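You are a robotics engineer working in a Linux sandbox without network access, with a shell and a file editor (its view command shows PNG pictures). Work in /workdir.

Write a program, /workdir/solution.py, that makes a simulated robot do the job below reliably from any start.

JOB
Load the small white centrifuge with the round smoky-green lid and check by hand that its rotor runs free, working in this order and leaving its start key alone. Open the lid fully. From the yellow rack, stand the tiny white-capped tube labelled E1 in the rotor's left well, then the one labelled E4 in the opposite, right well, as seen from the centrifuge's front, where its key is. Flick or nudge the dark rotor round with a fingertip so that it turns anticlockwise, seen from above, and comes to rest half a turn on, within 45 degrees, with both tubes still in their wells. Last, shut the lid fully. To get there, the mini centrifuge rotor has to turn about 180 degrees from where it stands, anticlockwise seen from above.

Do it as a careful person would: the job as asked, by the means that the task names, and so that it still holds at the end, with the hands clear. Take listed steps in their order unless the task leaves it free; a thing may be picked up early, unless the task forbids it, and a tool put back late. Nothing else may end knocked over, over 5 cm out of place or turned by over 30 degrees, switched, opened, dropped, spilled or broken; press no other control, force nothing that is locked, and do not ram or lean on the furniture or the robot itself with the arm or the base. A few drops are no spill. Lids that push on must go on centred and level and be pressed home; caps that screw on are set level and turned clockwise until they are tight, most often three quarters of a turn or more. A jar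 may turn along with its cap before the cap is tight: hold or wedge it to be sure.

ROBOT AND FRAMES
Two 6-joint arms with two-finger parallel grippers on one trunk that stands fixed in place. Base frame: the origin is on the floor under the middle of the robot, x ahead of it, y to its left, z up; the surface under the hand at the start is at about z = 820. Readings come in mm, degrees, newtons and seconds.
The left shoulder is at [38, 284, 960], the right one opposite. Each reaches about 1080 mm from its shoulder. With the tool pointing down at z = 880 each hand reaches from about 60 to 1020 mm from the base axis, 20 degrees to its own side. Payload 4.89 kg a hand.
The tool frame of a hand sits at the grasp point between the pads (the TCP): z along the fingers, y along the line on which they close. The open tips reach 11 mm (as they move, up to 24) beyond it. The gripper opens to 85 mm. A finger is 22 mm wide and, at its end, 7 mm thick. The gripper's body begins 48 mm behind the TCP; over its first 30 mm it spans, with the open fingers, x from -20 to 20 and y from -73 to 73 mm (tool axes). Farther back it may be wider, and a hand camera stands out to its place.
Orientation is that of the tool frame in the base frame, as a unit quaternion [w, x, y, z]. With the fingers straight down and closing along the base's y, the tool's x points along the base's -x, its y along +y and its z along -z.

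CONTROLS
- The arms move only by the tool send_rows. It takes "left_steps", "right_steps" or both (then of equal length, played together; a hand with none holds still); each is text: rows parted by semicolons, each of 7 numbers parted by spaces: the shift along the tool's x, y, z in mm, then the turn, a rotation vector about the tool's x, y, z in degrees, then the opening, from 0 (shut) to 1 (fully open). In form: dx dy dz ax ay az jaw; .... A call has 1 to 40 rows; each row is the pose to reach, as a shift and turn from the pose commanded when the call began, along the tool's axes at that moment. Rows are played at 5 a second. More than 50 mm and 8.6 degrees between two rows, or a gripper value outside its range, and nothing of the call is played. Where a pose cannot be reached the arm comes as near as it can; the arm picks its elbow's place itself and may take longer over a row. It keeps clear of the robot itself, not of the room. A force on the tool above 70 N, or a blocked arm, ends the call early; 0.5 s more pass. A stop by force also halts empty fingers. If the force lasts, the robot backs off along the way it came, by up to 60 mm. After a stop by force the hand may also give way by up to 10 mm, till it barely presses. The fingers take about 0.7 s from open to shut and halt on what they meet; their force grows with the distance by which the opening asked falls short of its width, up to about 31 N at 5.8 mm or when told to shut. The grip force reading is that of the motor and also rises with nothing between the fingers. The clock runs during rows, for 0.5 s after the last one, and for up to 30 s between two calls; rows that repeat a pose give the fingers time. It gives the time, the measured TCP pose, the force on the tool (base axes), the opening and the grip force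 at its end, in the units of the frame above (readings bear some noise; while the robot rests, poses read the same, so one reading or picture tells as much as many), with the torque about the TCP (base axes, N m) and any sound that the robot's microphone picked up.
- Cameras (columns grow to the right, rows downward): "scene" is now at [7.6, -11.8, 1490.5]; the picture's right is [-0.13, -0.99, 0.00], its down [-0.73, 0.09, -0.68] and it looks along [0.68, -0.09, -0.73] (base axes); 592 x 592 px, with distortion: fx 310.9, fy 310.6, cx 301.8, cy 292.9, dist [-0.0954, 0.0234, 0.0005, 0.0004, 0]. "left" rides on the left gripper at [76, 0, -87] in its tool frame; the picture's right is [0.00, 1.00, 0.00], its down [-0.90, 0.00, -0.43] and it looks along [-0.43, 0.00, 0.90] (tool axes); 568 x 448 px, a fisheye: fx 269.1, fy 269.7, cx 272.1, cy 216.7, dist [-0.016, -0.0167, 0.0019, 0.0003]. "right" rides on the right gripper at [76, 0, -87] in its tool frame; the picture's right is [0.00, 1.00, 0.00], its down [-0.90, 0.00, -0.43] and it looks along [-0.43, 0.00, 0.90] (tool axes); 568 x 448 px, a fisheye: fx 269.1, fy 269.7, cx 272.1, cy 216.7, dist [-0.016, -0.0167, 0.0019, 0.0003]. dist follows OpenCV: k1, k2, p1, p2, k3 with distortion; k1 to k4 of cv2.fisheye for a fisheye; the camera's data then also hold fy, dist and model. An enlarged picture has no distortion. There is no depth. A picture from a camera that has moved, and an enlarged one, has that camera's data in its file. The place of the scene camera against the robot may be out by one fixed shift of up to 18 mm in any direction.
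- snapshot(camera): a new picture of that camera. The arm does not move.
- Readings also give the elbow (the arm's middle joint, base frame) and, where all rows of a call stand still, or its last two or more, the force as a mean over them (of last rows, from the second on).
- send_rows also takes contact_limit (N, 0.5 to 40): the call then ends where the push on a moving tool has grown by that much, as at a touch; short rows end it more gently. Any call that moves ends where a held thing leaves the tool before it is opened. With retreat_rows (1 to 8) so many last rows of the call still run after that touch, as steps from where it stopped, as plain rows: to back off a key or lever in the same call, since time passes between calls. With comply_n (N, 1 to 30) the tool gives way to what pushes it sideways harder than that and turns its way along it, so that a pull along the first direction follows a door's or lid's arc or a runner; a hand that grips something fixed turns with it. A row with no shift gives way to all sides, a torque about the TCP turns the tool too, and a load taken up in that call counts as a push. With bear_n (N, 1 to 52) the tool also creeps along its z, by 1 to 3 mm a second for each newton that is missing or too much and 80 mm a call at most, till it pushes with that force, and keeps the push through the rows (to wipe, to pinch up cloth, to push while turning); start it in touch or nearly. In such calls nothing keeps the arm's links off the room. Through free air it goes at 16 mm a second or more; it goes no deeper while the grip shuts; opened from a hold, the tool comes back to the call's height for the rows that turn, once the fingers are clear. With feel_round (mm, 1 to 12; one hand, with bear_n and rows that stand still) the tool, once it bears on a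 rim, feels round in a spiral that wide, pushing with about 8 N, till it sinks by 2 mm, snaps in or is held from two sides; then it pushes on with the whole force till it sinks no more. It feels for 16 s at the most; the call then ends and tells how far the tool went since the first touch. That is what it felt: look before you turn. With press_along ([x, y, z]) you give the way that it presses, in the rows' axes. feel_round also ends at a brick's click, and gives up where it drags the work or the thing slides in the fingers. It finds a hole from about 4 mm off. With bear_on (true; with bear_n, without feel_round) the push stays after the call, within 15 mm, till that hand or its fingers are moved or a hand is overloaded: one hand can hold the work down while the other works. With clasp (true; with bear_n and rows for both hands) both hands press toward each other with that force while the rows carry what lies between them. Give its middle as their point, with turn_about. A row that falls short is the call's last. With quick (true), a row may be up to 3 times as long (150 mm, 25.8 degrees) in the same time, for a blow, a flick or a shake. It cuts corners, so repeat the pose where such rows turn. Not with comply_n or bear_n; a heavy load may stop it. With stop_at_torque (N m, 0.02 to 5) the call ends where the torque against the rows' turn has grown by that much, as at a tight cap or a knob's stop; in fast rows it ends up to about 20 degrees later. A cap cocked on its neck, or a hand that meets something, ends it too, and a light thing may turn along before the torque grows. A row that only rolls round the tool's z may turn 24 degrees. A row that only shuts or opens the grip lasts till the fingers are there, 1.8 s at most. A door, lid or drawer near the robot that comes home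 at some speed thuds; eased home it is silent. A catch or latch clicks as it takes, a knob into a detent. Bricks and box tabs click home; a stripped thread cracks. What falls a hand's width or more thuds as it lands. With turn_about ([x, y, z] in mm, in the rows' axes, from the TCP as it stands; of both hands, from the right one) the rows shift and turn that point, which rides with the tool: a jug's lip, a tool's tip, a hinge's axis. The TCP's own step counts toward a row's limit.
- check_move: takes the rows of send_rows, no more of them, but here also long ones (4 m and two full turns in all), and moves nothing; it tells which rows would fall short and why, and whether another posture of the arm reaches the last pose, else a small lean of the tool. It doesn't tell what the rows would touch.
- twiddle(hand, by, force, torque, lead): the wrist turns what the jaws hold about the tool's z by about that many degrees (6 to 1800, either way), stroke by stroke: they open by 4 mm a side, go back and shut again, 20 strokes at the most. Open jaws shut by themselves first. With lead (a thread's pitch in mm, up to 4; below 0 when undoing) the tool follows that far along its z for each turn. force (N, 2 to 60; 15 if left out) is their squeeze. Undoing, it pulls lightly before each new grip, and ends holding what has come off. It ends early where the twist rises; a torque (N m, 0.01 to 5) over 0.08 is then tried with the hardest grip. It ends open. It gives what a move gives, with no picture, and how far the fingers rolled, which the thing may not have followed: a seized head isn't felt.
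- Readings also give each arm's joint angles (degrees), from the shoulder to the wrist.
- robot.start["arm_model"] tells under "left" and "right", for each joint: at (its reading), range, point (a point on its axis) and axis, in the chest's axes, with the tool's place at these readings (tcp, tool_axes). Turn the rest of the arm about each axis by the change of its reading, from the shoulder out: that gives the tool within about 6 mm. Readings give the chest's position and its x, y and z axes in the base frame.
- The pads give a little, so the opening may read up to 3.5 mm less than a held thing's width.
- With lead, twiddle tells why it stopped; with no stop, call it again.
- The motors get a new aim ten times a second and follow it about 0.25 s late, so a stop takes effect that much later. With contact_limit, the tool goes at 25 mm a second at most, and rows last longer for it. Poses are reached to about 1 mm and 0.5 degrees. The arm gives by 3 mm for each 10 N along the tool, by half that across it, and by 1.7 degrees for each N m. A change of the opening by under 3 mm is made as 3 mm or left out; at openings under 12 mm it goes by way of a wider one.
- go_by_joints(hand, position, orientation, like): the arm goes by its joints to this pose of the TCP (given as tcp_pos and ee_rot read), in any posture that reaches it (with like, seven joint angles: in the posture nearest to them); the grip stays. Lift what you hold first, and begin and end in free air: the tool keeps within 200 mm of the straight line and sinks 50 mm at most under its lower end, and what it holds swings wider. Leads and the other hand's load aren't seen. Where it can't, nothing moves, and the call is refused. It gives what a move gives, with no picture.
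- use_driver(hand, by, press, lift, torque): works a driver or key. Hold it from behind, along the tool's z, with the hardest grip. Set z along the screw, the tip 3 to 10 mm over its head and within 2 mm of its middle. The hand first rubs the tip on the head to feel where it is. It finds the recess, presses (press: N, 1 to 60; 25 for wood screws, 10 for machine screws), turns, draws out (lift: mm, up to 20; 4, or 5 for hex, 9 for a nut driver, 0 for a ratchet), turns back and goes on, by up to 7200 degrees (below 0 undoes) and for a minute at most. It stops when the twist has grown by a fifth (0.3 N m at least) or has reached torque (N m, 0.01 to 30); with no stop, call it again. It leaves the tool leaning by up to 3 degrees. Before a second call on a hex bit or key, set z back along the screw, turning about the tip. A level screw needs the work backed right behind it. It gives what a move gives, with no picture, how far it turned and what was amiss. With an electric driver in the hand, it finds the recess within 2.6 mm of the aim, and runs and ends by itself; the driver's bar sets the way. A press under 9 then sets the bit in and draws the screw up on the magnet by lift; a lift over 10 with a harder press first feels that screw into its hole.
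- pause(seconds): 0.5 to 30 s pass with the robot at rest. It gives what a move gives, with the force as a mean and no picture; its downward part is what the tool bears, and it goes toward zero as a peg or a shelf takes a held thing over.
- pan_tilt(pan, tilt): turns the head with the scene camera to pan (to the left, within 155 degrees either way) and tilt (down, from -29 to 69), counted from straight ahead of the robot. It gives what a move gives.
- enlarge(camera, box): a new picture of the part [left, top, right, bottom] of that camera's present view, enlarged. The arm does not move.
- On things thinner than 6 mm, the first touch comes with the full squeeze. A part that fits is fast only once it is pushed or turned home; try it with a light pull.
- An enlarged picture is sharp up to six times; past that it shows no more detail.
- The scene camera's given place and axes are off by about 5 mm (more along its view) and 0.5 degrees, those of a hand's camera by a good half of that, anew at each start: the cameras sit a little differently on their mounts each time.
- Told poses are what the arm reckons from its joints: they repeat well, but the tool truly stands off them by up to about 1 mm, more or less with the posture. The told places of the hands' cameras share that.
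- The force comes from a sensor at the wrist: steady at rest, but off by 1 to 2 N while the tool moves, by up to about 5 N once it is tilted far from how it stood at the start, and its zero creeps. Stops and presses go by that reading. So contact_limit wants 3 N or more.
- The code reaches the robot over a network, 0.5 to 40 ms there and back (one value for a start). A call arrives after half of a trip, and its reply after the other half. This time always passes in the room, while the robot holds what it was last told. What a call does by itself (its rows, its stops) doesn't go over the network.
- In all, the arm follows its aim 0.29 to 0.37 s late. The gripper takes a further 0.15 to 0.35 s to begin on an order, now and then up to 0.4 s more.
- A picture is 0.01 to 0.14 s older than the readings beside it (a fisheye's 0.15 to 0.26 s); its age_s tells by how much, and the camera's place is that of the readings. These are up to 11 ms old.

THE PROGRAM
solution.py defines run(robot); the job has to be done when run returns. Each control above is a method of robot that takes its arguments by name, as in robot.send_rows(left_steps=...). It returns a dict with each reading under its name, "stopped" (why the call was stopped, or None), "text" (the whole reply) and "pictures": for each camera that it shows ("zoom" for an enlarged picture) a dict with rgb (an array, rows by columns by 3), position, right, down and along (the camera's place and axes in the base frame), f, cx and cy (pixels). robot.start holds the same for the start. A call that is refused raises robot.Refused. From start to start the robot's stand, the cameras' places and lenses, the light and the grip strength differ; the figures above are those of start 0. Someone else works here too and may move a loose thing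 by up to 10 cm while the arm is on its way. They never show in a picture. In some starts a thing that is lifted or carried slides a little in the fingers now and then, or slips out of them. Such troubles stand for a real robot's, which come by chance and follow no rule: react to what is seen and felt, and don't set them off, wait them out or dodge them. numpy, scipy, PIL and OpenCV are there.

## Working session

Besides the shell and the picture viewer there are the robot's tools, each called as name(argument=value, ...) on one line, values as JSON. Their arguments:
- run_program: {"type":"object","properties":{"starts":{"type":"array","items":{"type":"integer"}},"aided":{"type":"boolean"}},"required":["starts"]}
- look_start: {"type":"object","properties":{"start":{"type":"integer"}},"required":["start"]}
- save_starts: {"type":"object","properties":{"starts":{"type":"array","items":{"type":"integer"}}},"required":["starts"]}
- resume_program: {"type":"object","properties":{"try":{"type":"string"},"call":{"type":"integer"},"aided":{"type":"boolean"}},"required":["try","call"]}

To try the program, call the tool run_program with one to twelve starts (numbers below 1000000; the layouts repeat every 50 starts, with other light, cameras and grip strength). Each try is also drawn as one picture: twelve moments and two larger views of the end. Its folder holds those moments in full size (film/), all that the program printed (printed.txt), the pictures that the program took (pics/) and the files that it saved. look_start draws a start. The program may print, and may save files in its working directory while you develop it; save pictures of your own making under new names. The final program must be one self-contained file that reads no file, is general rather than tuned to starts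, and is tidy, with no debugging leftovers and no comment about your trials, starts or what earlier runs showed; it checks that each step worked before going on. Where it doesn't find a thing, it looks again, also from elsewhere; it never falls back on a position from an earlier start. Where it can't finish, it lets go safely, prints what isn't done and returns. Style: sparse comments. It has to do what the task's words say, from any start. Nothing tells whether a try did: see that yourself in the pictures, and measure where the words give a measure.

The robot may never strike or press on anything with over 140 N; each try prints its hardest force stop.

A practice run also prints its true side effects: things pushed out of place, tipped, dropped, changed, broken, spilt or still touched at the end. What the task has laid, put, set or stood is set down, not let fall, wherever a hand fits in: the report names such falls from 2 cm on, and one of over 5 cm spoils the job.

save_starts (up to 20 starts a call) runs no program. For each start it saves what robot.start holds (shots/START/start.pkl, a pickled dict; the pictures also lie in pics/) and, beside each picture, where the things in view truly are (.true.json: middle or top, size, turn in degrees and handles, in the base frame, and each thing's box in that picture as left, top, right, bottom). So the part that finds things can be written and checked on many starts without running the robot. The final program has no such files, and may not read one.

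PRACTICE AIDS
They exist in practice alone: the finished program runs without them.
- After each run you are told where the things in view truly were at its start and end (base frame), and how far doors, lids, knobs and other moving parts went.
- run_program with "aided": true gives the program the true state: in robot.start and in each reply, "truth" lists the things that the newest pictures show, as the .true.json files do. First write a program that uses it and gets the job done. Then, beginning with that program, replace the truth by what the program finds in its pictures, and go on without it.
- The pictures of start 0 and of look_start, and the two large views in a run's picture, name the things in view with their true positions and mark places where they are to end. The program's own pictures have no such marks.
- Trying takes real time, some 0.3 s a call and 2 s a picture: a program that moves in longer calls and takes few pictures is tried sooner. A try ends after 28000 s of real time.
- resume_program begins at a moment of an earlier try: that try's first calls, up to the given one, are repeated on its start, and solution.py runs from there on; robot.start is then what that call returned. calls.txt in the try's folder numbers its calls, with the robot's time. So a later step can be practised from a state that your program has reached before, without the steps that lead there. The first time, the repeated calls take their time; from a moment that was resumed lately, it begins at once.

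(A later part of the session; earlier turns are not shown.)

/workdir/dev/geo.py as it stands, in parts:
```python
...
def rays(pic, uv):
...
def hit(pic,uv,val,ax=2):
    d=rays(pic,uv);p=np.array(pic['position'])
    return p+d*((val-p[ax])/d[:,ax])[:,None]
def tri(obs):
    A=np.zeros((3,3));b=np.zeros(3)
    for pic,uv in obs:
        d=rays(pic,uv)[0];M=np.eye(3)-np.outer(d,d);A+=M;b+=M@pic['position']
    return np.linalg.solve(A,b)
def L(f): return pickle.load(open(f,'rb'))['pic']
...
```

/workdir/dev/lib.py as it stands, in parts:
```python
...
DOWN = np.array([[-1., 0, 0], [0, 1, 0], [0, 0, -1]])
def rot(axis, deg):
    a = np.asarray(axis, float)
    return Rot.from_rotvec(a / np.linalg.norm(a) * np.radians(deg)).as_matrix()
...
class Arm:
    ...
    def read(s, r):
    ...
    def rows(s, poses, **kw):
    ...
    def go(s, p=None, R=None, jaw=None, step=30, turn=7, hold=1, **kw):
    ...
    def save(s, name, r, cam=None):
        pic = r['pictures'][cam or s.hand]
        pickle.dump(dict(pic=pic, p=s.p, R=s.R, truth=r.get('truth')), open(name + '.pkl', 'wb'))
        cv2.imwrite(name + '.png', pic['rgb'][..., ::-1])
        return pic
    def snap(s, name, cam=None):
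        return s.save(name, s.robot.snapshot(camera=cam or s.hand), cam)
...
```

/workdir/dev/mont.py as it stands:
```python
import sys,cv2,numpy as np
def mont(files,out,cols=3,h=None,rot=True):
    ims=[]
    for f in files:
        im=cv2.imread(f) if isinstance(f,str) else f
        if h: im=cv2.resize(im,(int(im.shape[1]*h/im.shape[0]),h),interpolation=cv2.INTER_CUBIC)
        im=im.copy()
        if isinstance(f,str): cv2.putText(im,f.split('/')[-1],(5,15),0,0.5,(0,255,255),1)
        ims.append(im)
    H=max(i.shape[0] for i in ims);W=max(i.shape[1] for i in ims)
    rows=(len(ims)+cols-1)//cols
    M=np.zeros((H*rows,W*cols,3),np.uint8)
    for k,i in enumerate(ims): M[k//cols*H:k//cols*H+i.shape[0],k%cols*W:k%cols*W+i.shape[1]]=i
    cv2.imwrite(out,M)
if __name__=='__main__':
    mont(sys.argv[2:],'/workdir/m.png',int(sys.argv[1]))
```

View /workdir/m.png

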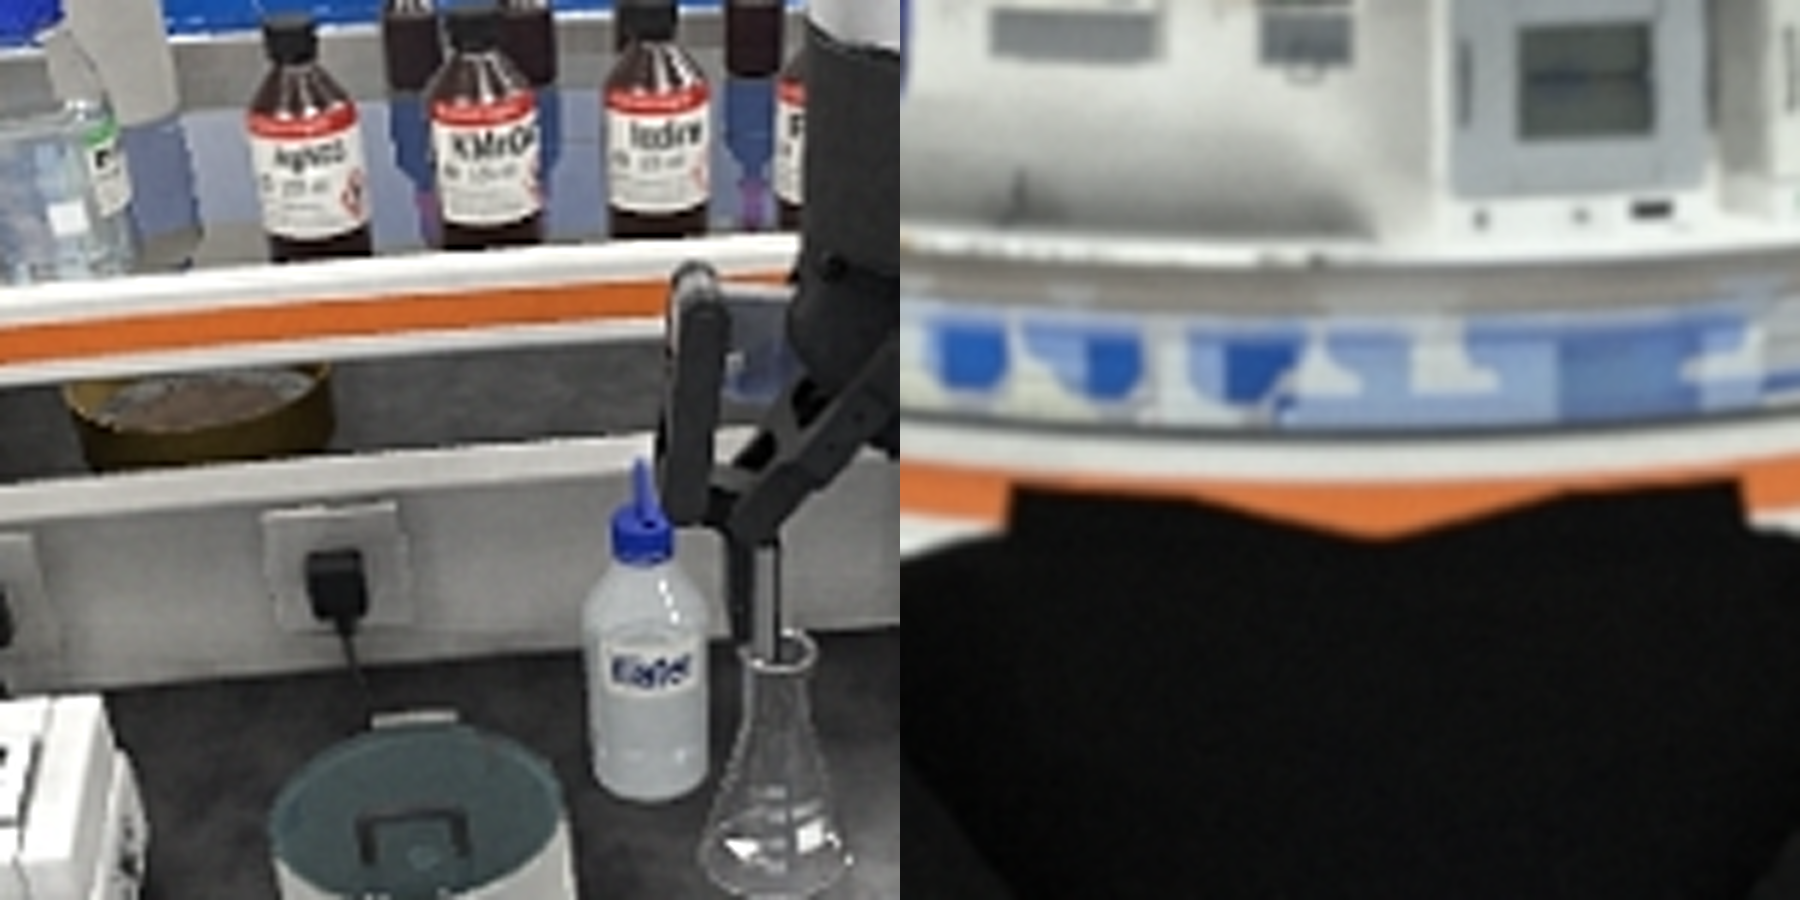

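```bash
cd /workdir/dev; python3 -c "
from geo import *
s0=pickle.load(open('../shots/0/start.pkl','rb'))['pictures']['scene']
f=L('../runs/004_start0/front2.pkl')
def t2(a,ua,b,ub):
    da=rays(a,ua)[0][[0,2]];db=rays(b,ub)[0][[0,2]];pa=a['position'][[0,2]];pb=b['position'][[0,2]]
    s=np.linalg.solve(np.c_[da,-db],pb-pa);return pa+da*s[0]
print('rail bottom',t2(s0,(255,158.7),f,(280,370.3)))
e=t2(s0,(255,155),f,(280,379.2));print('orange bottom',e)
print('rail top',hit(s0,[(255,143.2),(255,149.2),(255,158.7)],e[0],0))
print('duct foot',hit(s0,[(255,100+668/6)],820), 'bottle foot',hit(s0,[(180+652/6,100+770/6)],820), 'flask',hit(s0,[(180+780/6,100+850/6)],820))
d=hit(s0,[(255,100+668/6)],820)[0]
print('duct top',hit(s0,[(255,100+470/6)],d[0],0))
b=hit(s0,[(180+652/6,100+770/6)],820)[0]
print('bottle top',hit(s0,[(180+640/6,100+510/6)],b[0],0))
"

```

```text
rail bottom [ 889.24269339 1117.44397823]
orange bottom [ 880.44716402 1131.79751932]
rail top [[ 880.44716402    6.64002647 1164.66739501]
 [ 880.44716402    8.26492699 1148.14683408]
 [ 880.44716402   10.93559391 1121.16569591]]
duct foot [[1090.25940433   37.97941351  820.        ]] bottle foot [[957.58089719 -83.16228523 820.        ]] flask [[ 868.5179572  -149.56242827  820.        ]]
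duct top [[1090.25940433   23.76235708  958.90199475]]
bottle top [[957.58089719 -81.5821945  993.34750706]]
```

```bash
cd /workdir/dev; cat >> lib.py <<'EOF'

def truth(r, name):
    return [t for t in r.get('truth') or [] if t['name'] == name]
def show(r):
    for t in r.get('truth') or []:
        if 'micro' in t['name'] or 'centri' in t['name']:
            print('   T', t)
def pitch(d):
    return rot(Y, -d) @ DOWN
EOF
cat > e2.py <<'EOF'
def run(robot):
    o = Arm(robot, 'right')
    r = o.go([450, -350, 1200])
    a = Arm(robot, 'left'); a.read(r)
    H = np.array([843., 50, 932])
    p0 = np.array([718., 50, 961]); R0 = pitch(60)
    a.go([600, 50, 1100], pitch(30))
    a.go(p0 - 50 * R0[:, 2], R0)
    a.go(p0, R0, step=15, contact_limit=8)
    a.snap('g0')
    r = a.go(jaw=0.55, hold=4)
    a.snap('g1')
    def at(t):
        Q = rot(Y, t)
        return H + Q @ (p0 - H), Q @ R0
    t0 = 0
    for t1 in (1, 2, 4, 8, 15, 30, 45, 58):
        ts = np.linspace(t0, t1, int(np.ceil((t1 - t0) / 3)) + 1)[1:]
        ts = list(ts) + [t1] * 2
        pm, Rm = a.p, a.R
        a.p, a.R = at(t0)
        r = a.rows([(*at(t), 0.55) for t in ts])
        print(t1, r['left_ft_torque'])
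        t0 = t1
        if r['stopped']: break
    show(robot.snapshot(camera='scene'))
    a.snap('g2')
    r = a.go(jaw=1, hold=4)
    r = robot.pause(seconds=3); print(r['text'])
    r = robot.snapshot(camera='left'); a.save('g3', r); show(r)
    a.go(a.p - 50 * a.R[:, 2] - 30 * X)
    a.go([640, 50, 1060], pitch(20))
    r = robot.snapshot(camera='left'); a.save('g4', r); show(r)
EOF
cat lib.py e2.py > ../solution.py
```

```text
(no output)
```

run_program(starts=[0], aided=true)

```text
start 0: the program ran to its end; ended at 36 s after 23 calls; force stops 0; side effects: none; picture: runs/005_start0/film.png
truly, at the start (base frame, mm): mini centrifuge lid middle [761.0, 50.0, 935.0], turned to -0.0 degrees (shut 0.0, open 100.0); micro tube middle [610.0, 91.0, 849.0], turned -84.0 degrees; micro tube middle [610.0, 29.0, 849.0], turned -104.0 degrees; sample tube middle [616.0, 242.0, 879.0], turned -100.0 degrees; sample tube middle [616.0, 271.0, 879.0], turned -92.0 degrees; sample tube middle [616.0, 300.0, 879.0], turned -75.0 degrees; sample tube middle [616.0, 329.0, 879.0], turned -74.0 degrees; sample tube middle [645.0, 329.0, 879.0], turned -102.0 degrees; sample tube middle [616.0, 358.0, 879.0], turned -115.0 degrees; sample tube middle [645.0, 358.0, 879.0], turned -101.0 degrees; block heater power switch middle [694.0, 236.0, 866.0], turned to -7.0 degrees (shut -7.0, open 7.0); tube rack middle [630.0, 300.0, 847.0], turned -90.0 degrees; block heater setpoint dial middle [691.0, 292.0, 862.0], turned to 0.0 degrees (shut 0.0, open 270.0); micro tube rack middle [620.0, 60.0, 831.0], turned -90.0 degrees; lab bottle middle [950.0, 191.0, 1206.0], turned -71.0 degrees; lab bottle middle [949.0, 290.0, 1206.0], turned -89.0 degrees
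truly, at the end (base frame, mm): mini centrifuge lid middle [762.0, 56.0, 935.0], turned to -0.0 degrees (shut 0.0, open 100.0); micro tube middle [610.0, 91.0, 849.0], turned -84.0 degrees; micro tube middle [610.0, 29.0, 849.0], turned -104.0 degrees; mini centrifuge right well top [766.0, 22.0, 872.0], turned -90.0 degrees; mini centrifuge start key middle [664.0, 91.0, 847.0], slid to -0.0 (shut 0.0, open 2.0); micro tube rack middle [620.0, 60.0, 831.0], turned -90.0 degrees; mini centrifuge middle [758.0, 56.0, 874.0], turned -90.0 degrees; sample tube middle [616.0, 242.0, 879.0], turned -100.0 degrees; block heater power switch middle [694.0, 236.0, 866.0], turned to -7.0 degrees (shut -7.0, open 7.0); test weight middle [730.0, -100.0, 843.0], turned 180.0 degrees; sample tube middle [616.0, 271.0, 879.0], turned -92.0 degrees; sample tube middle [616.0, 300.0, 879.0], turned -75.0 degrees; block heater setpoint dial middle [691.0, 292.0, 862.0], turned to 0.0 degrees (shut 0.0, open 270.0); reagent bottle middle [937.0, 69.0, 1190.0], turned -82.0 degrees; tube rack middle [630.0, 300.0, 847.0], turned -90.0 degrees; wash bottle cap middle [920.0, -80.0, 998.0], turned -90.0 degrees
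truly, parts that move: mini centrifuge lid turns from 0 (shut) to 100 (open) degrees: -0 at the start, -0 to 0.1 on the way, -0 at the end; block heater power switch turns from -7 (shut) to 7 (open) degrees: -7 at the start, -7 to -7 on the way, -7 at the end; block heater setpoint dial turns from 0 (shut) to 270 (open) degrees: 0 at the start, 0 to 0 on the way, 0 at the end; lab timer add key slides from 0 (shut) to 2 (open) mm: -0 at the start, -0 to -0 on the way, -0 at the end; lab timer start key slides from 0 (shut) to 2 (open) mm: -0 at the start, -0 to -0 on the way, -0 at the end; mini centrifuge start key slides from 0 (shut) to 2 (open) mm: -0 at the start, -0 to -0 on the way, -0 at the end
0]}
   T {'name': 'micro tube', 'centre': [610.0, 91.0, 849.0], 'size': [13.0, 13.0, 51.0], 'yaw': -84.0, 'tilt': 0, 'foot_top_z': [824.0, 875.0]}
   T {'name': 'mini centrifuge left well', 'top': [765.0, 90.0, 872.0], 'size': [12.0, 12.0], 'yaw': -90.0}
   T {'name': 'micro tube', 'centre': [610.0, 29.0, 849.0], 'size': [13.0, 13.0, 51.0], 'yaw': -104.0, 'tilt': 0, 'foot_top_z': [824.0, 875.0]}
   T {'name': 'mini centrifuge right well', 'top': [766.0, 22.0, 872.0], 'size': [12.0, 12.0], 'yaw': -90.0}
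   T {'name': 'mini centrifuge', 'centre': [758.0, 56.0, 874.0], 'size': [150.0, 185.0, 108.0], 'yaw': -90.0, 'tilt': 0, 'foot_top_z': [820.0, 928.0]}
   T {'name': 'mini centrifuge start key', 'centre': [664.0, 91.0, 847.0], 'handles': [[662.0, 91.0, 847.0]], 'moves': 'slides', 'axis': [1.0, 0.0, 0.0], 'now': -0.0, 'shut_open': [0.0, 2.0]}
   T {'name': 'mini centrifuge cord', 'centre': [962.0, 78.0, 838.0], 'corners': [[859.0, 56.0, 845.0], [1054.0, 100.0, 858.0], [1054.0, 100.0, 858.0], [859.0, 56.0, 845.0]], 'top_z': 865.0}
rows 3 want [ 769.8   48.7 1103.1] got [ 769.    48.3 1103.2] ang 0.11 f [ 0.   0.2 -0.2] open 85.1 0.0 stop None t 34.1 []
rows 6 want [ 640.   50. 1060.] got [ 640.    50.6 1059.9] ang 0.18 f [-0.5  0.2 -0.1] open 85.1 0.2 stop None t 35.9 []
   T {'name': 'mini centrifuge lid', 'centre': [762.0, 56.0, 935.0], 'handles': [[726.0, 56.0, 961.0]], 'moves': 'turns', 'axis': [0.0, 1.0, 0.0], 'pivot': [844.0, 56.0, 932.0], 'now': -0.0, 'shut_open': [0.0, 100.0]}
   T {'name': 'micro tube', 'centre': [610.0, 91.0, 849.0], 'size': [13.0, 13.0, 51.0], 'yaw': -84.0, 'tilt': 0, 'foot_top_z': [824.0, 875.0]}
   T {'name': 'mini centrifuge left well', 'top': [765.0, 90.0, 872.0], 'size': [12.0, 12.0], 'yaw': -90.0}
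   T {'name': 'micro tube', 'centre': [610.0, 29.0, 849.0], 'size': [13.0, 13.0, 51.0], 'yaw': -104.0, 'tilt': 0, 'foot_top_z': [824.0, 875.0]}
   T {'name': 'mini centrifuge right well', 'top': [766.0, 22.0, 872.0], 'size': [12.0, 12.0], 'yaw': -90.0}
   T {'name': 'mini centrifuge start key', 'centre': [664.0, 91.0, 847.0], 'handles': [[662.0, 91.0, 847.0]], 'moves': 'slides', 'axis': [1.0, 0.0, 0.0], 'now': -0.0, 'shut_open': [0.0, 2.0]}
   T {'name': 'micro tube rack', 'centre': [620.0, 60.0, 831.0], 'size': [92.0, 41.0, 22.0], 'yaw': -90.0, 'tilt': 0, 'foot_top_z': [820.0, 842.0]}
   T {'name': 'mini centrifuge', 'centre': [758.0, 56.0, 874.0], 'size': [150.0, 185.0, 108.0], 'yaw': -90.0, 'tilt': 0, 'foot_top_z': [820.0, 928.0]}
```

```bash
cd /workdir/runs/005_start0; grep -v "^   T\|^left\|^right\|^chest\|^head" printed.txt | cut -c1-220; python3 ../../dev/mont.py 3 g0.png g1.png g2.png g3.png g4.png film/05*
```

```text
rows 9 want [ 450. -350. 1200.] got [ 449.5 -350.1 1199.8] ang 0.16 f [ 0.6  0.2 -0.1] open 85.1 0.1 stop None t 2.5 []
rows 9 want [ 600.   50. 1100.] got [ 599.4   50.2 1099.9] ang 0.31 f [-1.2  1.1  0. ] open 85.1 0.0 stop None t 4.9 []
rows 6 want [674.7  50.  986. ] got [675.5  49.8 986.4] ang 0.28 f [-1.7  1.3  0.3] open 85.1 0.1 stop None t 6.7 []
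rows 5 want [718.  50. 961.] got [718.   50.1 960.5] ang 0.55 f [-1.8  1.4  0.1] open 85.1 0.0 stop None t 9.6 []
rows 5 want [718.   50.1 960.5] got [718.   49.3 960.8] ang 0.16 f [-2.9 -1.4  0.1] open 52.4 23.7 stop None t 12.1 []
rows 3 want [718.5  50.  963.2] got [718.2  49.4 961. ] ang 0.52 f [-0.9 -1.7 -3.9] open 52.4 22.9 stop None t 13.3 []
1 [0.15, -0.22, -0.2]
rows 3 want [719.1  50.  965.3] got [719.5  49.1 961.9] ang 0.52 f [-2.6 -1.7 -8.1] open 52.4 23.1 stop None t 14.6 []
2 [-0.07, -0.15, -0.17]
rows 3 want [720.3  50.  969.6] got [721.2  50.2 965. ] ang 0.47 f [  0.7   1.6 -13.6] open 52.4 22.9 stop None t 15.8 []
4 [0.09, -0.12, 0.02]
rows 4 want [723.3  50.  978.1] got [723.9  50.8 976.6] ang 0.51 f [  1.9   2.  -14.2] open 52.4 23.3 stop None t 17.3 []
8 [0.07, -0.25, 0.06]
rows 5 want [729.8  50.  992.4] got [730.6  50.3 989.8] ang 0.46 f [  1.8   1.8 -14.6] open 52.4 23.8 stop None t 18.9 []
15 [0.03, -0.31, 0.04]
rows 7 want [ 749.2   50.  1019.6] got [ 749.4   49.5 1018.6] ang 0.40 f [  1.5   1.4 -15.1] open 52.4 23.8 stop None t 20.9 []
30 [-0.03, -0.31, 0.02]
rows 7 want [ 775.1   50.  1040.9] got [ 775.1   49.1 1040. ] ang 0.24 f [  0.5   0.5 -14.8] open 52.4 23.6 stop None t 23.2 []
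45 [-0.04, -0.26, 0.02]
rows 7 want [ 801.4   50.  1053.4] got [ 802.    48.8 1053. ] ang 0.26 f [ -0.7  -0.2 -14.2] open 52.4 23.8 stop None t 26.1 []
58 [-0.07, -0.27, 0.0]
rows 5 want [ 802.    48.8 1053. ] got [ 801.5   48.9 1053.1] ang 0.00 f [-0.4  0.2  0.2] open 85.1 0.1 stop None t 29.3 []
time_s: 32.8
rows 3 want [ 769.8   48.7 1103.1] got [ 769.    48.3 1103.2] ang 0.11 f [ 0.   0.2 -0.2] open 85.1 0.0 stop None t 34.1 []
rows 6 want [ 640.   50. 1060.] got [ 640.    50.6 1059.9] ang 0.18 f [-0.5  0.2 -0.1] open 85.1 0.2 stop None t 35.9 []
```

View /workdir/m.png

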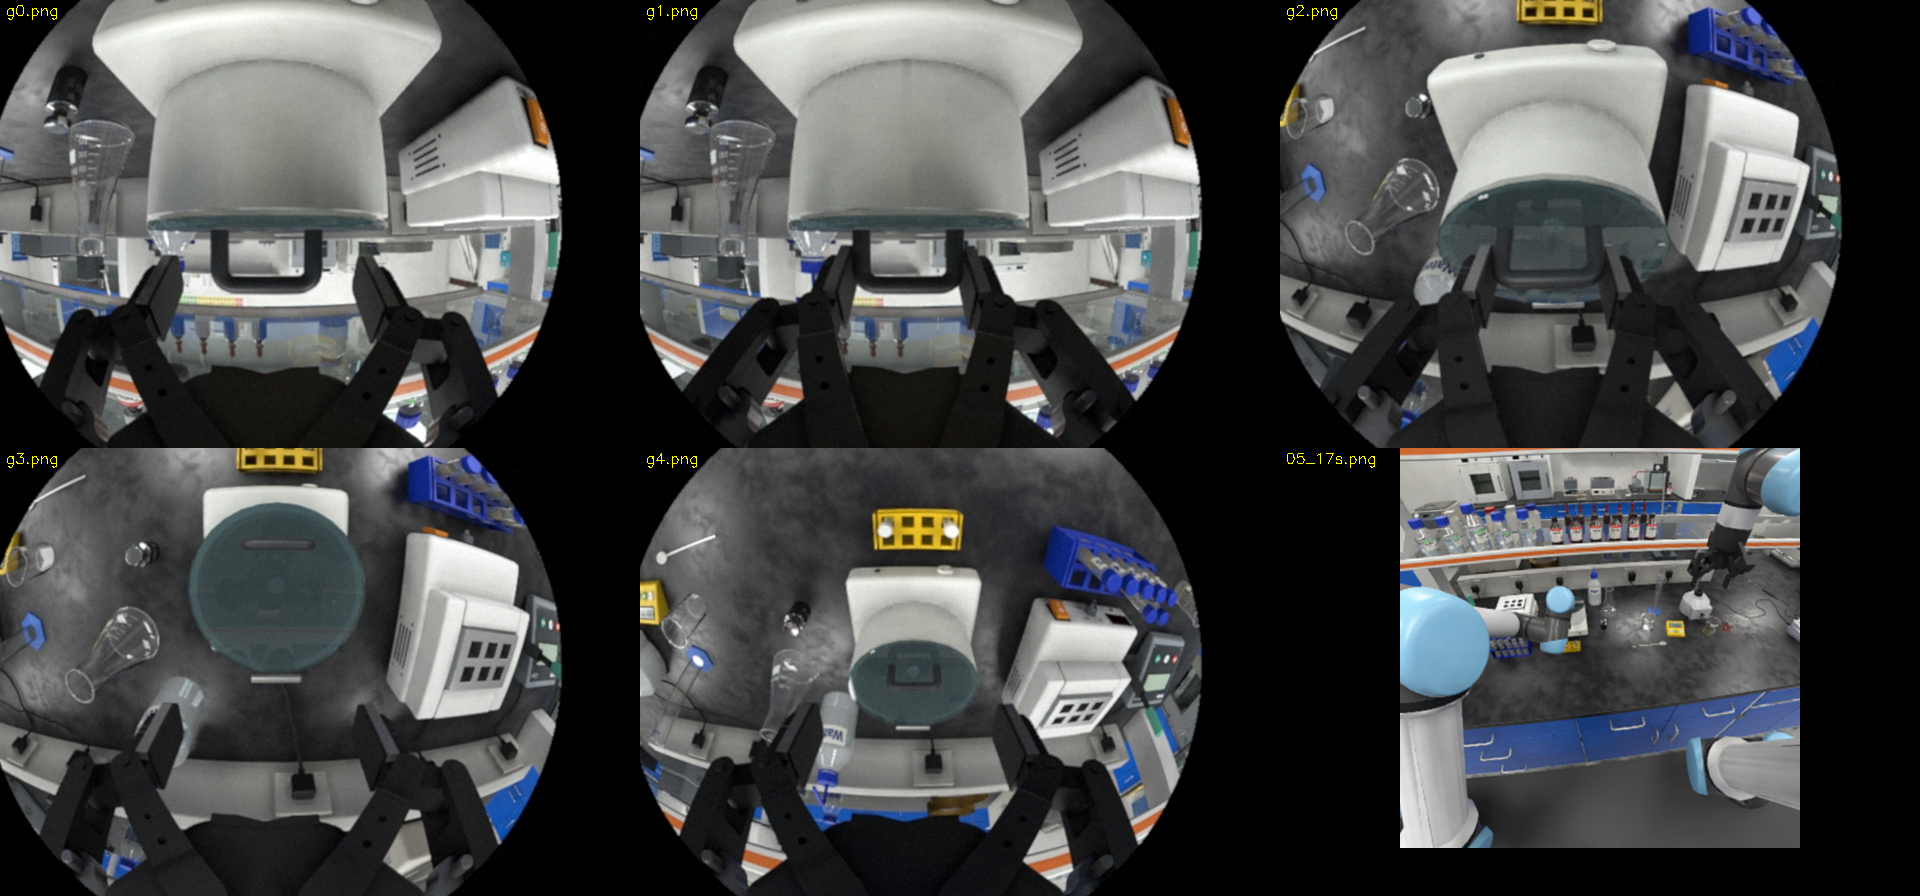

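```bash
cd /workdir/dev; python3 -c "
from geo import *
d='../runs/004_start0/'
s=L(d+'s_zoom.pkl');t=L(d+'top_z.pkl');f=L(d+'front_z2.pkl');f2=L(d+'front2_z.pkl');rz=L(d+'rack_z.pkl')
print('bowl foot front',hit(f,[(298,103)],695,0),hit(f2,[(298,137)],695,0),tri([(f,(298,103)),(f2,(298,137)),(t,(290,89)),(rz,(298,553))]))
print('front face',hit(f,[(298,27),(298,70),(298,80)],665.5,0))
print('top outline',hit(t,[(290,31),(147,45),(431,45)],860))
print('bowl', hit(f,[(190,170),(411,170)],755,0))
"
cat > e3.py <<'EOF'
def aim(az, tilt):
    return rot(Z, az) @ pitch(tilt)
def run(robot):
    C = np.array(truth(robot.start, 'mini centrifuge lid')[0]['pivot'])
    off = C - [843, 50, 932]
    a = Arm(robot, 'left')
    r = a.go(np.array([560, 250, 1150]))
    o = Arm(robot, 'right'); o.read(r)
    Ro = aim(65, 45)
    tip = np.array([680., 15, 865]) + off
    po = tip - 24 * Ro[:, 2] + 8 * Z
    o.go(po + [-60, -60, 150], aim(30, 20), jaw=0)
    o.go(po + [0, 0, 25], Ro)
    o.snap('h0'); o.snap('h0s', 'scene')
    r = o.go(po - 20 * Z, Ro, step=3, contact_limit=5)
    print('touch tip', o.p + 24 * o.R[:, 2] - off)
    r = o.rows([(o.p, o.R, 0)] * 12, bear_n=35, bear_on=True, press_along=list(o.R.T @ -Z))
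    print(r['text'])
    a.read(r)
    H = C
    p0 = np.array([718., 50, 962]) + off; R0 = pitch(55)
    a.go(np.array([600, 50, 1100]) + off, pitch(30))
    a.go(p0 - 50 * R0[:, 2], R0)
    r = a.go(p0, R0, step=15, contact_limit=8)
    print(r['text'])
    a.snap('g0'); a.snap('g0s', 'scene')
    r = a.go(jaw=0.5, hold=4)
    def at(t):
        Q = rot(Y, t)
        return H + Q @ (p0 - H), Q @ R0
    t0 = 0
    for t1 in (1, 2, 2.5, 3, 3.5, 4, 4.5, 5, 6, 7, 8, 10, 15, 30, 45, 55):
        ts = np.linspace(t0, t1, int(np.ceil((t1 - t0) / 3)) + 1)[1:]
        ts = list(ts) + [t1] * 2
        a.p, a.R = at(t0)
        r = a.rows([(*at(t), 0.5) for t in ts])
        print(t1, r['left_ft_torque'], r['right_ft_force'], r['right_tcp_pos'])
        t0 = t1
        if r['stopped']: break
        if t1 == 10:
            r = robot.snapshot(camera='left'); a.save('g1', r); show(r)
            if truth(r, 'mini centrifuge lid')[0]['now'] < 3: return
    a.snap('g2')
    r = a.go(jaw=1, hold=4)
    r = robot.pause(seconds=3)
    r = robot.snapshot(camera='left'); a.save('g3', r); show(r)
    r = a.go(a.p - 50 * a.R[:, 2])
    r = a.go(np.array([640, 50, 1120]) + off, pitch(20))
    r = robot.snapshot(camera='left'); a.save('g4', r); show(r)
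    o.read(r); o.go(o.p + [0, 0, 30]); o.go(o.p + [-60, -150, 100])
EOF
cat lib.py e3.py > ../solution.py
```

```text
bowl foot front [[695.          52.56174835 863.44809781]] [[695.          54.31262346 860.83799506]] [689.50096988  55.93470653 864.9590965 ]
front face [[665.5         52.6482262  828.46595836]
 [665.5         52.9870991  851.55327211]
 [665.5         53.06295159 856.72108065]]
top outline [[660.69554728  53.69382806 860.        ]
 [667.35124967 -21.17664315 860.        ]
 [667.44131162 127.61854329 860.        ]]
bowl [[755.         -18.69177368 897.65979315]
 [755.         125.67844975 896.65642574]]
```

run_program(starts=[0], aided=true)

```text
start 0: the program crashed; ended at 54 s after 37 calls; force stops 0; side effects: minifuge is still touched; minifuge lid does not stay where it was left; picture: runs/006_start0/film.png
truly, at the start (base frame, mm): mini centrifuge lid middle [761.0, 50.0, 935.0], turned to -0.0 degrees (shut 0.0, open 100.0); micro tube middle [610.0, 91.0, 849.0], turned -84.0 degrees; micro tube middle [610.0, 29.0, 849.0], turned -104.0 degrees; sample tube middle [616.0, 242.0, 879.0], turned -100.0 degrees; sample tube middle [616.0, 271.0, 879.0], turned -92.0 degrees; sample tube middle [616.0, 300.0, 879.0], turned -75.0 degrees; sample tube middle [616.0, 329.0, 879.0], turned -74.0 degrees; sample tube middle [645.0, 329.0, 879.0], turned -102.0 degrees; sample tube middle [616.0, 358.0, 879.0], turned -115.0 degrees; sample tube middle [645.0, 358.0, 879.0], turned -101.0 degrees; block heater power switch middle [694.0, 236.0, 866.0], turned to -7.0 degrees (shut -7.0, open 7.0); tube rack middle [630.0, 300.0, 847.0], turned -90.0 degrees; block heater setpoint dial middle [691.0, 292.0, 862.0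], turned to 0.0 degrees (shut 0.0, open 270.0); micro tube rack middle [620.0, 60.0, 831.0], turned -90.0 degrees; lab bottle middle [950.0, 191.0, 1206.0], turned -71.0 degrees; lab bottle middle [949.0, 290.0, 1206.0], turned -89.0 degrees
truly, at the end (base frame, mm): mini centrifuge lid middle [798.0, 50.0, 999.0], turned to 52.9 degrees (shut 0.0, open 100.0); micro tube middle [610.0, 91.0, 849.0], turned -84.0 degrees; mini centrifuge left well top [767.0, 84.0, 872.0], turned -90.0 degrees; micro tube middle [610.0, 29.0, 849.0], turned -104.0 degrees; mini centrifuge right well top [767.0, 16.0, 872.0], turned -90.0 degrees; mini centrifuge rotor middle [767.0, 50.0, 876.0], turned to 0.4 degrees (shut 0.0, open 360.0); micro tube rack middle [620.0, 60.0, 831.0], turned -90.0 degrees; mini centrifuge start key middle [665.0, 86.0, 847.0], slid to -0.0 (shut 0.0, open 2.0); mini centrifuge middle [759.0, 51.0, 874.0], turned -91.0 degrees; test weight middle [730.0, -100.0, 843.0], turned 180.0 degrees; conical flask middle [840.0, -140.0, 890.0], turned -90.0 degrees; block heater power switch middle [694.0, 236.0, 866.0], turned to -7.0 degrees (shut -7.0, open 7.0); sample tube middle [616.0, 242.0, 879.0], turned -100.0 degrees; wash bottle middle [940.0, -80.0, 901.0], turned -90.0 degrees; sample tube middle [616.0, 271.0, 879.0], turned -92.0 degrees; wash bottle cap middle [920.0, -80.0, 998.0], turned -90.0 degrees
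truly, parts that move: mini centrifuge lid turns from 0 (shut) to 100 (open) degrees: -0 at the start, -0 to 54.3 on the way, 52.9 at the end; block heater power switch turns from -7 (shut) to 7 (open) degrees: -7 at the start, -7 to -7 on the way, -7 at the end; block heater setpoint dial turns from 0 (shut) to 270 (open) degrees: 0 at the start, 0 to 0 on the way, 0 at the end; mini centrifuge start key slides from 0 (shut) to 2 (open) mm: -0 at the start, -0 to -0 on the way, -0 at the end; mini centrifuge rotor turns from 0 (shut) to 360 (open) degrees: 0.4 at the start, 0.4 to 0.4 on the way, 0.4 at the end
': 'mini centrifuge start key', 'centre': [665.0, 86.0, 847.0], 'handles': [[663.0, 86.0, 847.0]], 'moves': 'slides', 'axis': [1.0, -0.01, 0.0], 'now': -0.0, 'shut_open': [0.0, 2.0]}
   T {'name': 'mini centrifuge', 'centre': [759.0, 51.0, 874.0], 'size': [150.0, 185.0, 108.0], 'yaw': -91.0, 'tilt': 0, 'foot_top_z': [820.0, 928.0]}
rows 3 want [ 796.    49.4 1101.6] got [ 795.6   49.5 1100.7] ang 0.00 f [-0.1 -0.3  0. ] open 85.1 0.1 stop None t 51.6 []
rows 7 want [ 640.   50. 1120.] got [ 640.4   49.7 1120.9] ang 0.40 f [-0.5  0.1  0.1] open 85.1 0.1 stop None t 53.7 []
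   T {'name': 'mini centrifuge lid', 'centre': [798.0, 50.0, 999.0], 'handles': [[797.0, 50.0, 1044.0]], 'moves': 'turns', 'axis': [0.01, 1.0, 0.0], 'pivot': [845.0, 50.0, 932.0], 'now': 52.9, 'shut_open': [0.0, 100.0]}
   T {'name': 'micro tube', 'centre': [610.0, 91.0, 849.0], 'size': [13.0, 13.0, 51.0], 'yaw': -84.0, 'tilt': 0, 'foot_top_z': [824.0, 875.0]}
   T {'name': 'mini centrifuge left well', 'top': [767.0, 84.0, 872.0], 'size': [12.0, 12.0], 'yaw': -90.0}
   T {'name': 'micro tube', 'centre': [610.0, 29.0, 849.0], 'size': [13.0, 13.0, 51.0], 'yaw': -104.0, 'tilt': 0, 'foot_top_z': [824.0, 875.0]}
   T {'name': 'mini centrifuge right well', 'top': [767.0, 16.0, 872.0], 'size': [12.0, 12.0], 'yaw': -90.0}
   T {'name': 'mini centrifuge rotor', 'centre': [767.0, 50.0, 876.0], 'moves': 'turns', 'axis': [0.0, 0.0, 1.0], 'pivot': [767.0, 50.0, 870.0], 'now': 0.4, 'shut_open': [0.0, 360.0]}
   T {'name': 'micro tube rack', 'centre': [620.0, 60.0, 831.0], 'size': [92.0, 41.0, 22.0], 'yaw': -90.0, 'tilt': 0, 'foot_top_z': [820.0, 842.0]}
   T {'name': 'mini centrifuge start key', 'centre': [665.0, 86.0, 847.0], 'handles': [[663.0, 86.0, 847.0]], 'moves': 'slides', 'axis': [1.0, -0.01, 0.0], 'now': -0.0, 'shut_open': [0.0, 2.0]}
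   T {'name': 'mini centrifuge', 'centre': [759.0, 51.0, 874.0], 'size': [150.0, 185.0, 108.0], 'yaw': -91.0, 'tilt': 0, 'foot_top_z': [820.0, 928.0]}
Traceback (most recent call last):
  File "solution.py", line 140, in run
    o.read(r); o.go(o.p + [0, 0, 30]); o.go(o.p + [-60, -150, 100])
    ~~~~~~^^^
  File "solution.py", line 19, in read
    s.p = np.array(r[h + '_tcp_pos'], float)
                   ~^^^^^^^^^^^^^^^^
KeyError: 'right_tcp_pos'
```

```bash
cd /workdir/runs/006_start0; grep -v "^   T\|^chest\|^head\|joint\|elbow" printed.txt | cut -c1-220; grep "lid'" printed.txt | cut -c1-250; python3 ../../dev/mont.py 3 h0.png h0s.png g0.png g0s.png g1.png g2.png g3.png g4.png
```

```text
rows 4 want [ 560.  250. 1150.] got [ 559.5  249.8 1150. ] ang 0.00 f [ 0.1 -0.1  0.4] open 85.1 0.1 stop None t 1.4 []
rows 9 want [ 612.8  -60.4 1040. ] got [ 613.   -60.2 1039.9] ang 0.18 f [-1.8  0.   0. ] open 0.0 23.0 stop None t 3.9 []
rows 8 want [ 6.728e+02 -4.000e-01  9.150e+02] got [ 6.726e+02 -3.000e-01  9.157e+02] ang 0.49 f [-5.1  1.6 -0.2] open 0.0 22.9 stop None t 6.1 []
rows 17 want [ 6.728e+02 -4.000e-01  8.700e+02] got [ 6.726e+02 -6.000e-01  8.895e+02] ang 0.35 f [-5.2  1.2  1.3] open 0.0 23.2 stop stopped in row 11 (right hand): the force on the tool changed by as much as was asked;
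touch tip [679.66108496  14.81877107 872.51758032]
rows 12 want [ 6.726e+02 -6.000e-01  8.895e+02] got [671.9  -3.1 889.2] ang 1.02 f [-13.4  -5.8  32. ] open 0.0 21.0 stop None t 12.1 []
time_s: 12.1
left_tcp_pos: [558.8, 249.9, 1150.4]
left_ee_rot: [0.0, 0.0, 1.0, 0.0]
left_ft_force: [0.1, 0.1, 0.2]
left_mean force: [-0.06, 0.22, 0.22]
left_ft_torque: [-0.02, 0.01, 0.01]
left_opening: 85.1
left_finger_force: 0.2
right_tcp_pos: [671.9, -3.1, 889.2]
right_ee_rot: [0.328, -0.497, 0.775, 0.21]
right_ft_force: [-13.4, -5.8, 32.0]
right_mean force: [-12.33, -2.21, 29.77]
right_still pressing with: 35
right_ft_torque: [-0.01, -0.37, -0.49]
right_opening: 0.0
right_finger_force: 21.0
rows 9 want [ 600.   50. 1100.] got [ 600.7   49.9 1099.7] ang 0.26 f [-0.8  0.5  0.1] open 85.1 0.1 stop None t 15.4 []
rows 6 want [677.   50.  990.7] got [677.1  50.7 990.7] ang 0.34 f [-1.7  1.2  0.2] open 85.1 0.0 stop None t 17.2 []
rows 5 want [718.  50. 962.] got [718.6  50.  962.1] ang 0.26 f [-1.9  1.6  0. ] open 85.1 0.1 stop None t 20.1 []
time_s: 20.1
left_tcp_pos: [718.6, 50.0, 962.1]
left_ee_rot: [0.462, 0.002, 0.887, 0.001]
left_ft_force: [-1.9, 1.6, 0.0]
left_ft_torque: [-0.05, -0.2, -0.07]
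left_opening: 85.1
left_finger_force: 0.1
right_tcp_pos: [671.2, -5.5, 889.4]
right_ee_rot: [0.327, -0.496, 0.776, 0.209]
right_ft_force: [-16.5, -11.9, 36.5]
right_still pressing with: 35
right_ft_torque: [-0.08, -0.2, -0.24]
right_opening: 0.0
right_finger_force: 20.9
rows 5 want [718.6  50.  962.1] got [718.9  49.5 961.8] ang 0.36 f [-2.2 -1.5  0.8] open 52.4 29.1 stop None t 22.4 []
rows 3 want [718.5  50.  964.2] got [719.6  49.6 961.5] ang 0.19 f [-1.8  0.1 -4.4] open 52.4 29.4 stop None t 23.7 []
1 [0.04, -0.2, -0.06] [-18.6, -16.4, 39.4] [671.4, -6.4, 889.4]
rows 3 want [719.1  50.  966.3] got [720.2  49.8 962.3] ang 0.40 f [-4.2 -1.4 -9.4] open 52.4 28.5 stop None t 24.9 []
2 [-0.02, -0.12, -0.16] [-15.9, -13.5, 36.3] [671.6, -6.5, 889.4]
rows 3 want [719.4  50.  967.4] got [720.7  49.9 962.8] ang 0.29 f [ -2.9   2.4 -16.7] open 52.4 28.6 stop None t 26.1 []
2.5 [0.06, -0.12, -0.11] [-13.7, -11.5, 35.8] [671.9, -6.3, 889.2]
rows 3 want [719.7  50.  968.5] got [722.3  50.2 972.2] ang 0.62 f [ 2.2  3.3 -0.9] open 52.4 28.6 stop None t 27.4 []
3 [0.11, -0.35, -0.54] [-16.5, -13.6, 35.9] [671.7, -6.1, 889.1]
rows 3 want [720.1  50.  969.6] got [722.3  50.1 972.1] ang 0.56 f [ 1.4  1.2 -0.5] open 52.4 29.1 stop None t 28.6 []
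3.5 [0.3, -0.28, 0.15] [-17.9, -15.4, 37.0] [671.5, -6.2, 889.1]
rows 3 want [720.4  50.  970.6] got [722.4  49.8 972.8] ang 0.60 f [ 2.4  2.5 -1.7] open 52.4 28.5 stop None t 29.9 []
4 [0.09, -0.33, -0.59] [-18.1, -16.8, 37.2] [671.5, -6.2, 889.1]
rows 3 want [720.7  50.  971.7] got [722.5  50.1 973.5] ang 0.52 f [ 4.5 -0.1 -2.1] open 52.4 28.7 stop None t 31.1 []
4.5 [0.52, -0.29, 0.07] [-18.9, -14.6, 35.9] [671.5, -6.2, 889.1]
rows 3 want [721.1  50.  972.8] got [723.3  50.  974.2] ang 0.52 f [ 3.6  2.1 -1.9] open 52.4 28.3 stop None t 32.3 []
5 [-0.2, -0.33, -0.12] [-17.8, -14.5, 35.9] [671.7, -6.2, 889.1]
rows 3 want [721.8  50.  974.9] got [723.5  49.9 975.8] ang 0.55 f [ 3.1  1.7 -1.9] open 52.4 28.5 stop None t 33.6 []
6 [0.14, -0.26, -0.02] [-16.1, -12.2, 34.3] [671.6, -6.2, 889.0]
rows 3 want [722.6  50.  977. ] got [724.3  49.9 977.6] ang 0.56 f [ 3.   2.9 -2.6] open 52.4 28.5 stop None t 34.8 []
7 [0.01, -0.19, -0.1] [-16.1, -12.2, 34.4] [671.6, -6.3, 889.0]
rows 3 want [723.4  50.  979.1] got [724.8  50.  979.5] ang 0.65 f [ 2.4  1.1 -1.6] open 52.4 28.4 stop None t 36.1 []
8 [0.42, -0.28, -0.02] [-16.3, -14.7, 35.9] [671.6, -6.2, 889.0]
rows 3 want [725.1  50.  983.3] got [726.3  50.  983.3] ang 0.45 f [ 1.7  2.5 -1.7] open 52.4 29.0 stop None t 37.3 []
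10 [-0.15, -0.24, 0.08] [-14.5, -12.2, 34.2] [671.6, -6.1, 889.0]
rows 4 want [730.   50.  993.3] got [731.5  50.1 993.7] ang 0.62 f [ 2.7  1.5 -3. ] open 52.4 28.6 stop None t 38.8 []
15 [0.35, -0.21, 0.4] [-18.0, -14.9, 35.9] [671.6, -6.2, 889.0]
rows 7 want [ 749.7   50.  1020.5] got [ 750.1   49.9 1018.9] ang 0.57 f [ 1.9 -0.7 -4.1] open 52.4 29.0 stop None t 40.8 []
30 [-0.15, -0.23, -0.34] [-17.8, -15.0, 36.7] [671.6, -6.3, 889.1]
rows 7 want [ 775.8   50.  1041.6] got [ 776.2   49.6 1041.5] ang 0.86 f [ 1.2 -1.9 -4.7] open 52.4 28.6 stop None t 42.9 []
45 [0.2, -0.07, -0.17] [-14.3, -12.7, 32.9] [671.4, -6.2, 889.1]
rows 6 want [ 795.9   50.  1051.6] got [ 796.3   49.5 1050.8] ang 0.66 f [ 0.8 -3.1 -3.4] open 52.4 29.2 stop None t 44.7 []
55 [0.15, -0.05, -0.13] [-15.5, -11.4, 33.8] [671.6, -6.5, 889.1]
rows 5 want [ 796.3   49.5 1050.8] got [ 796.2   49.5 1051.6] ang 0.46 f [-0.3 -0.1  0.2] open 85.1 0.0 stop None t 46.8 []
rows 3 want [ 796.    49.4 1101.6] got [ 795.6   49.5 1100.7] ang 0.00 f [-0.1 -0.3  0. ] open 85.1 0.1 stop None t 51.6 []
rows 7 want [ 640.   50. 1120.] got [ 640.4   49.7 1120.9] ang 0.40 f [-0.5  0.1  0.1] open 85.1 0.1 stop None t 53.7 []
Traceback (most recent call last):
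  File "solution.py", line 140, in run
    o.read(r); o.go(o.p + [0, 0, 30]); o.go(o.p + [-60, -150, 100])
    ~~~~~~^^^
  File "solution.py", line 19, in read
    s.p = np.array(r[h + '_tcp_pos'], float)
                   ~^^^^^^^^^^^^^^^^
KeyError: 'right_tcp_pos'
   T {'name': 'mini centrifuge lid', 'centre': [763.0, 50.0, 949.0], 'handles': [[732.0, 51.0, 981.0]], 'moves': 'turns', 'axis': [0.01, 1.0, 0.0], 'pivot': [844.0, 49.0, 933.0], 'now': 9.7, 'shut_open': [0.0, 100.0]}
   T {'name': 'mini centrifuge lid', 'centre': [798.0, 50.0, 999.0], 'handles': [[798.0, 50.0, 1044.0]], 'moves': 'turns', 'axis': [0.01, 1.0, 0.0], 'pivot': [845.0, 50.0, 932.0], 'now': 53.4, 'shut_open': [0.0, 100.0]}
   T {'name': 'mini centrifuge lid', 'centre': [798.0, 50.0, 999.0], 'handles': [[797.0, 50.0, 1044.0]], 'moves': 'turns', 'axis': [0.01, 1.0, 0.0], 'pivot': [845.0, 50.0, 932.0], 'now': 52.9, 'shut_open': [0.0, 100.0]}
```

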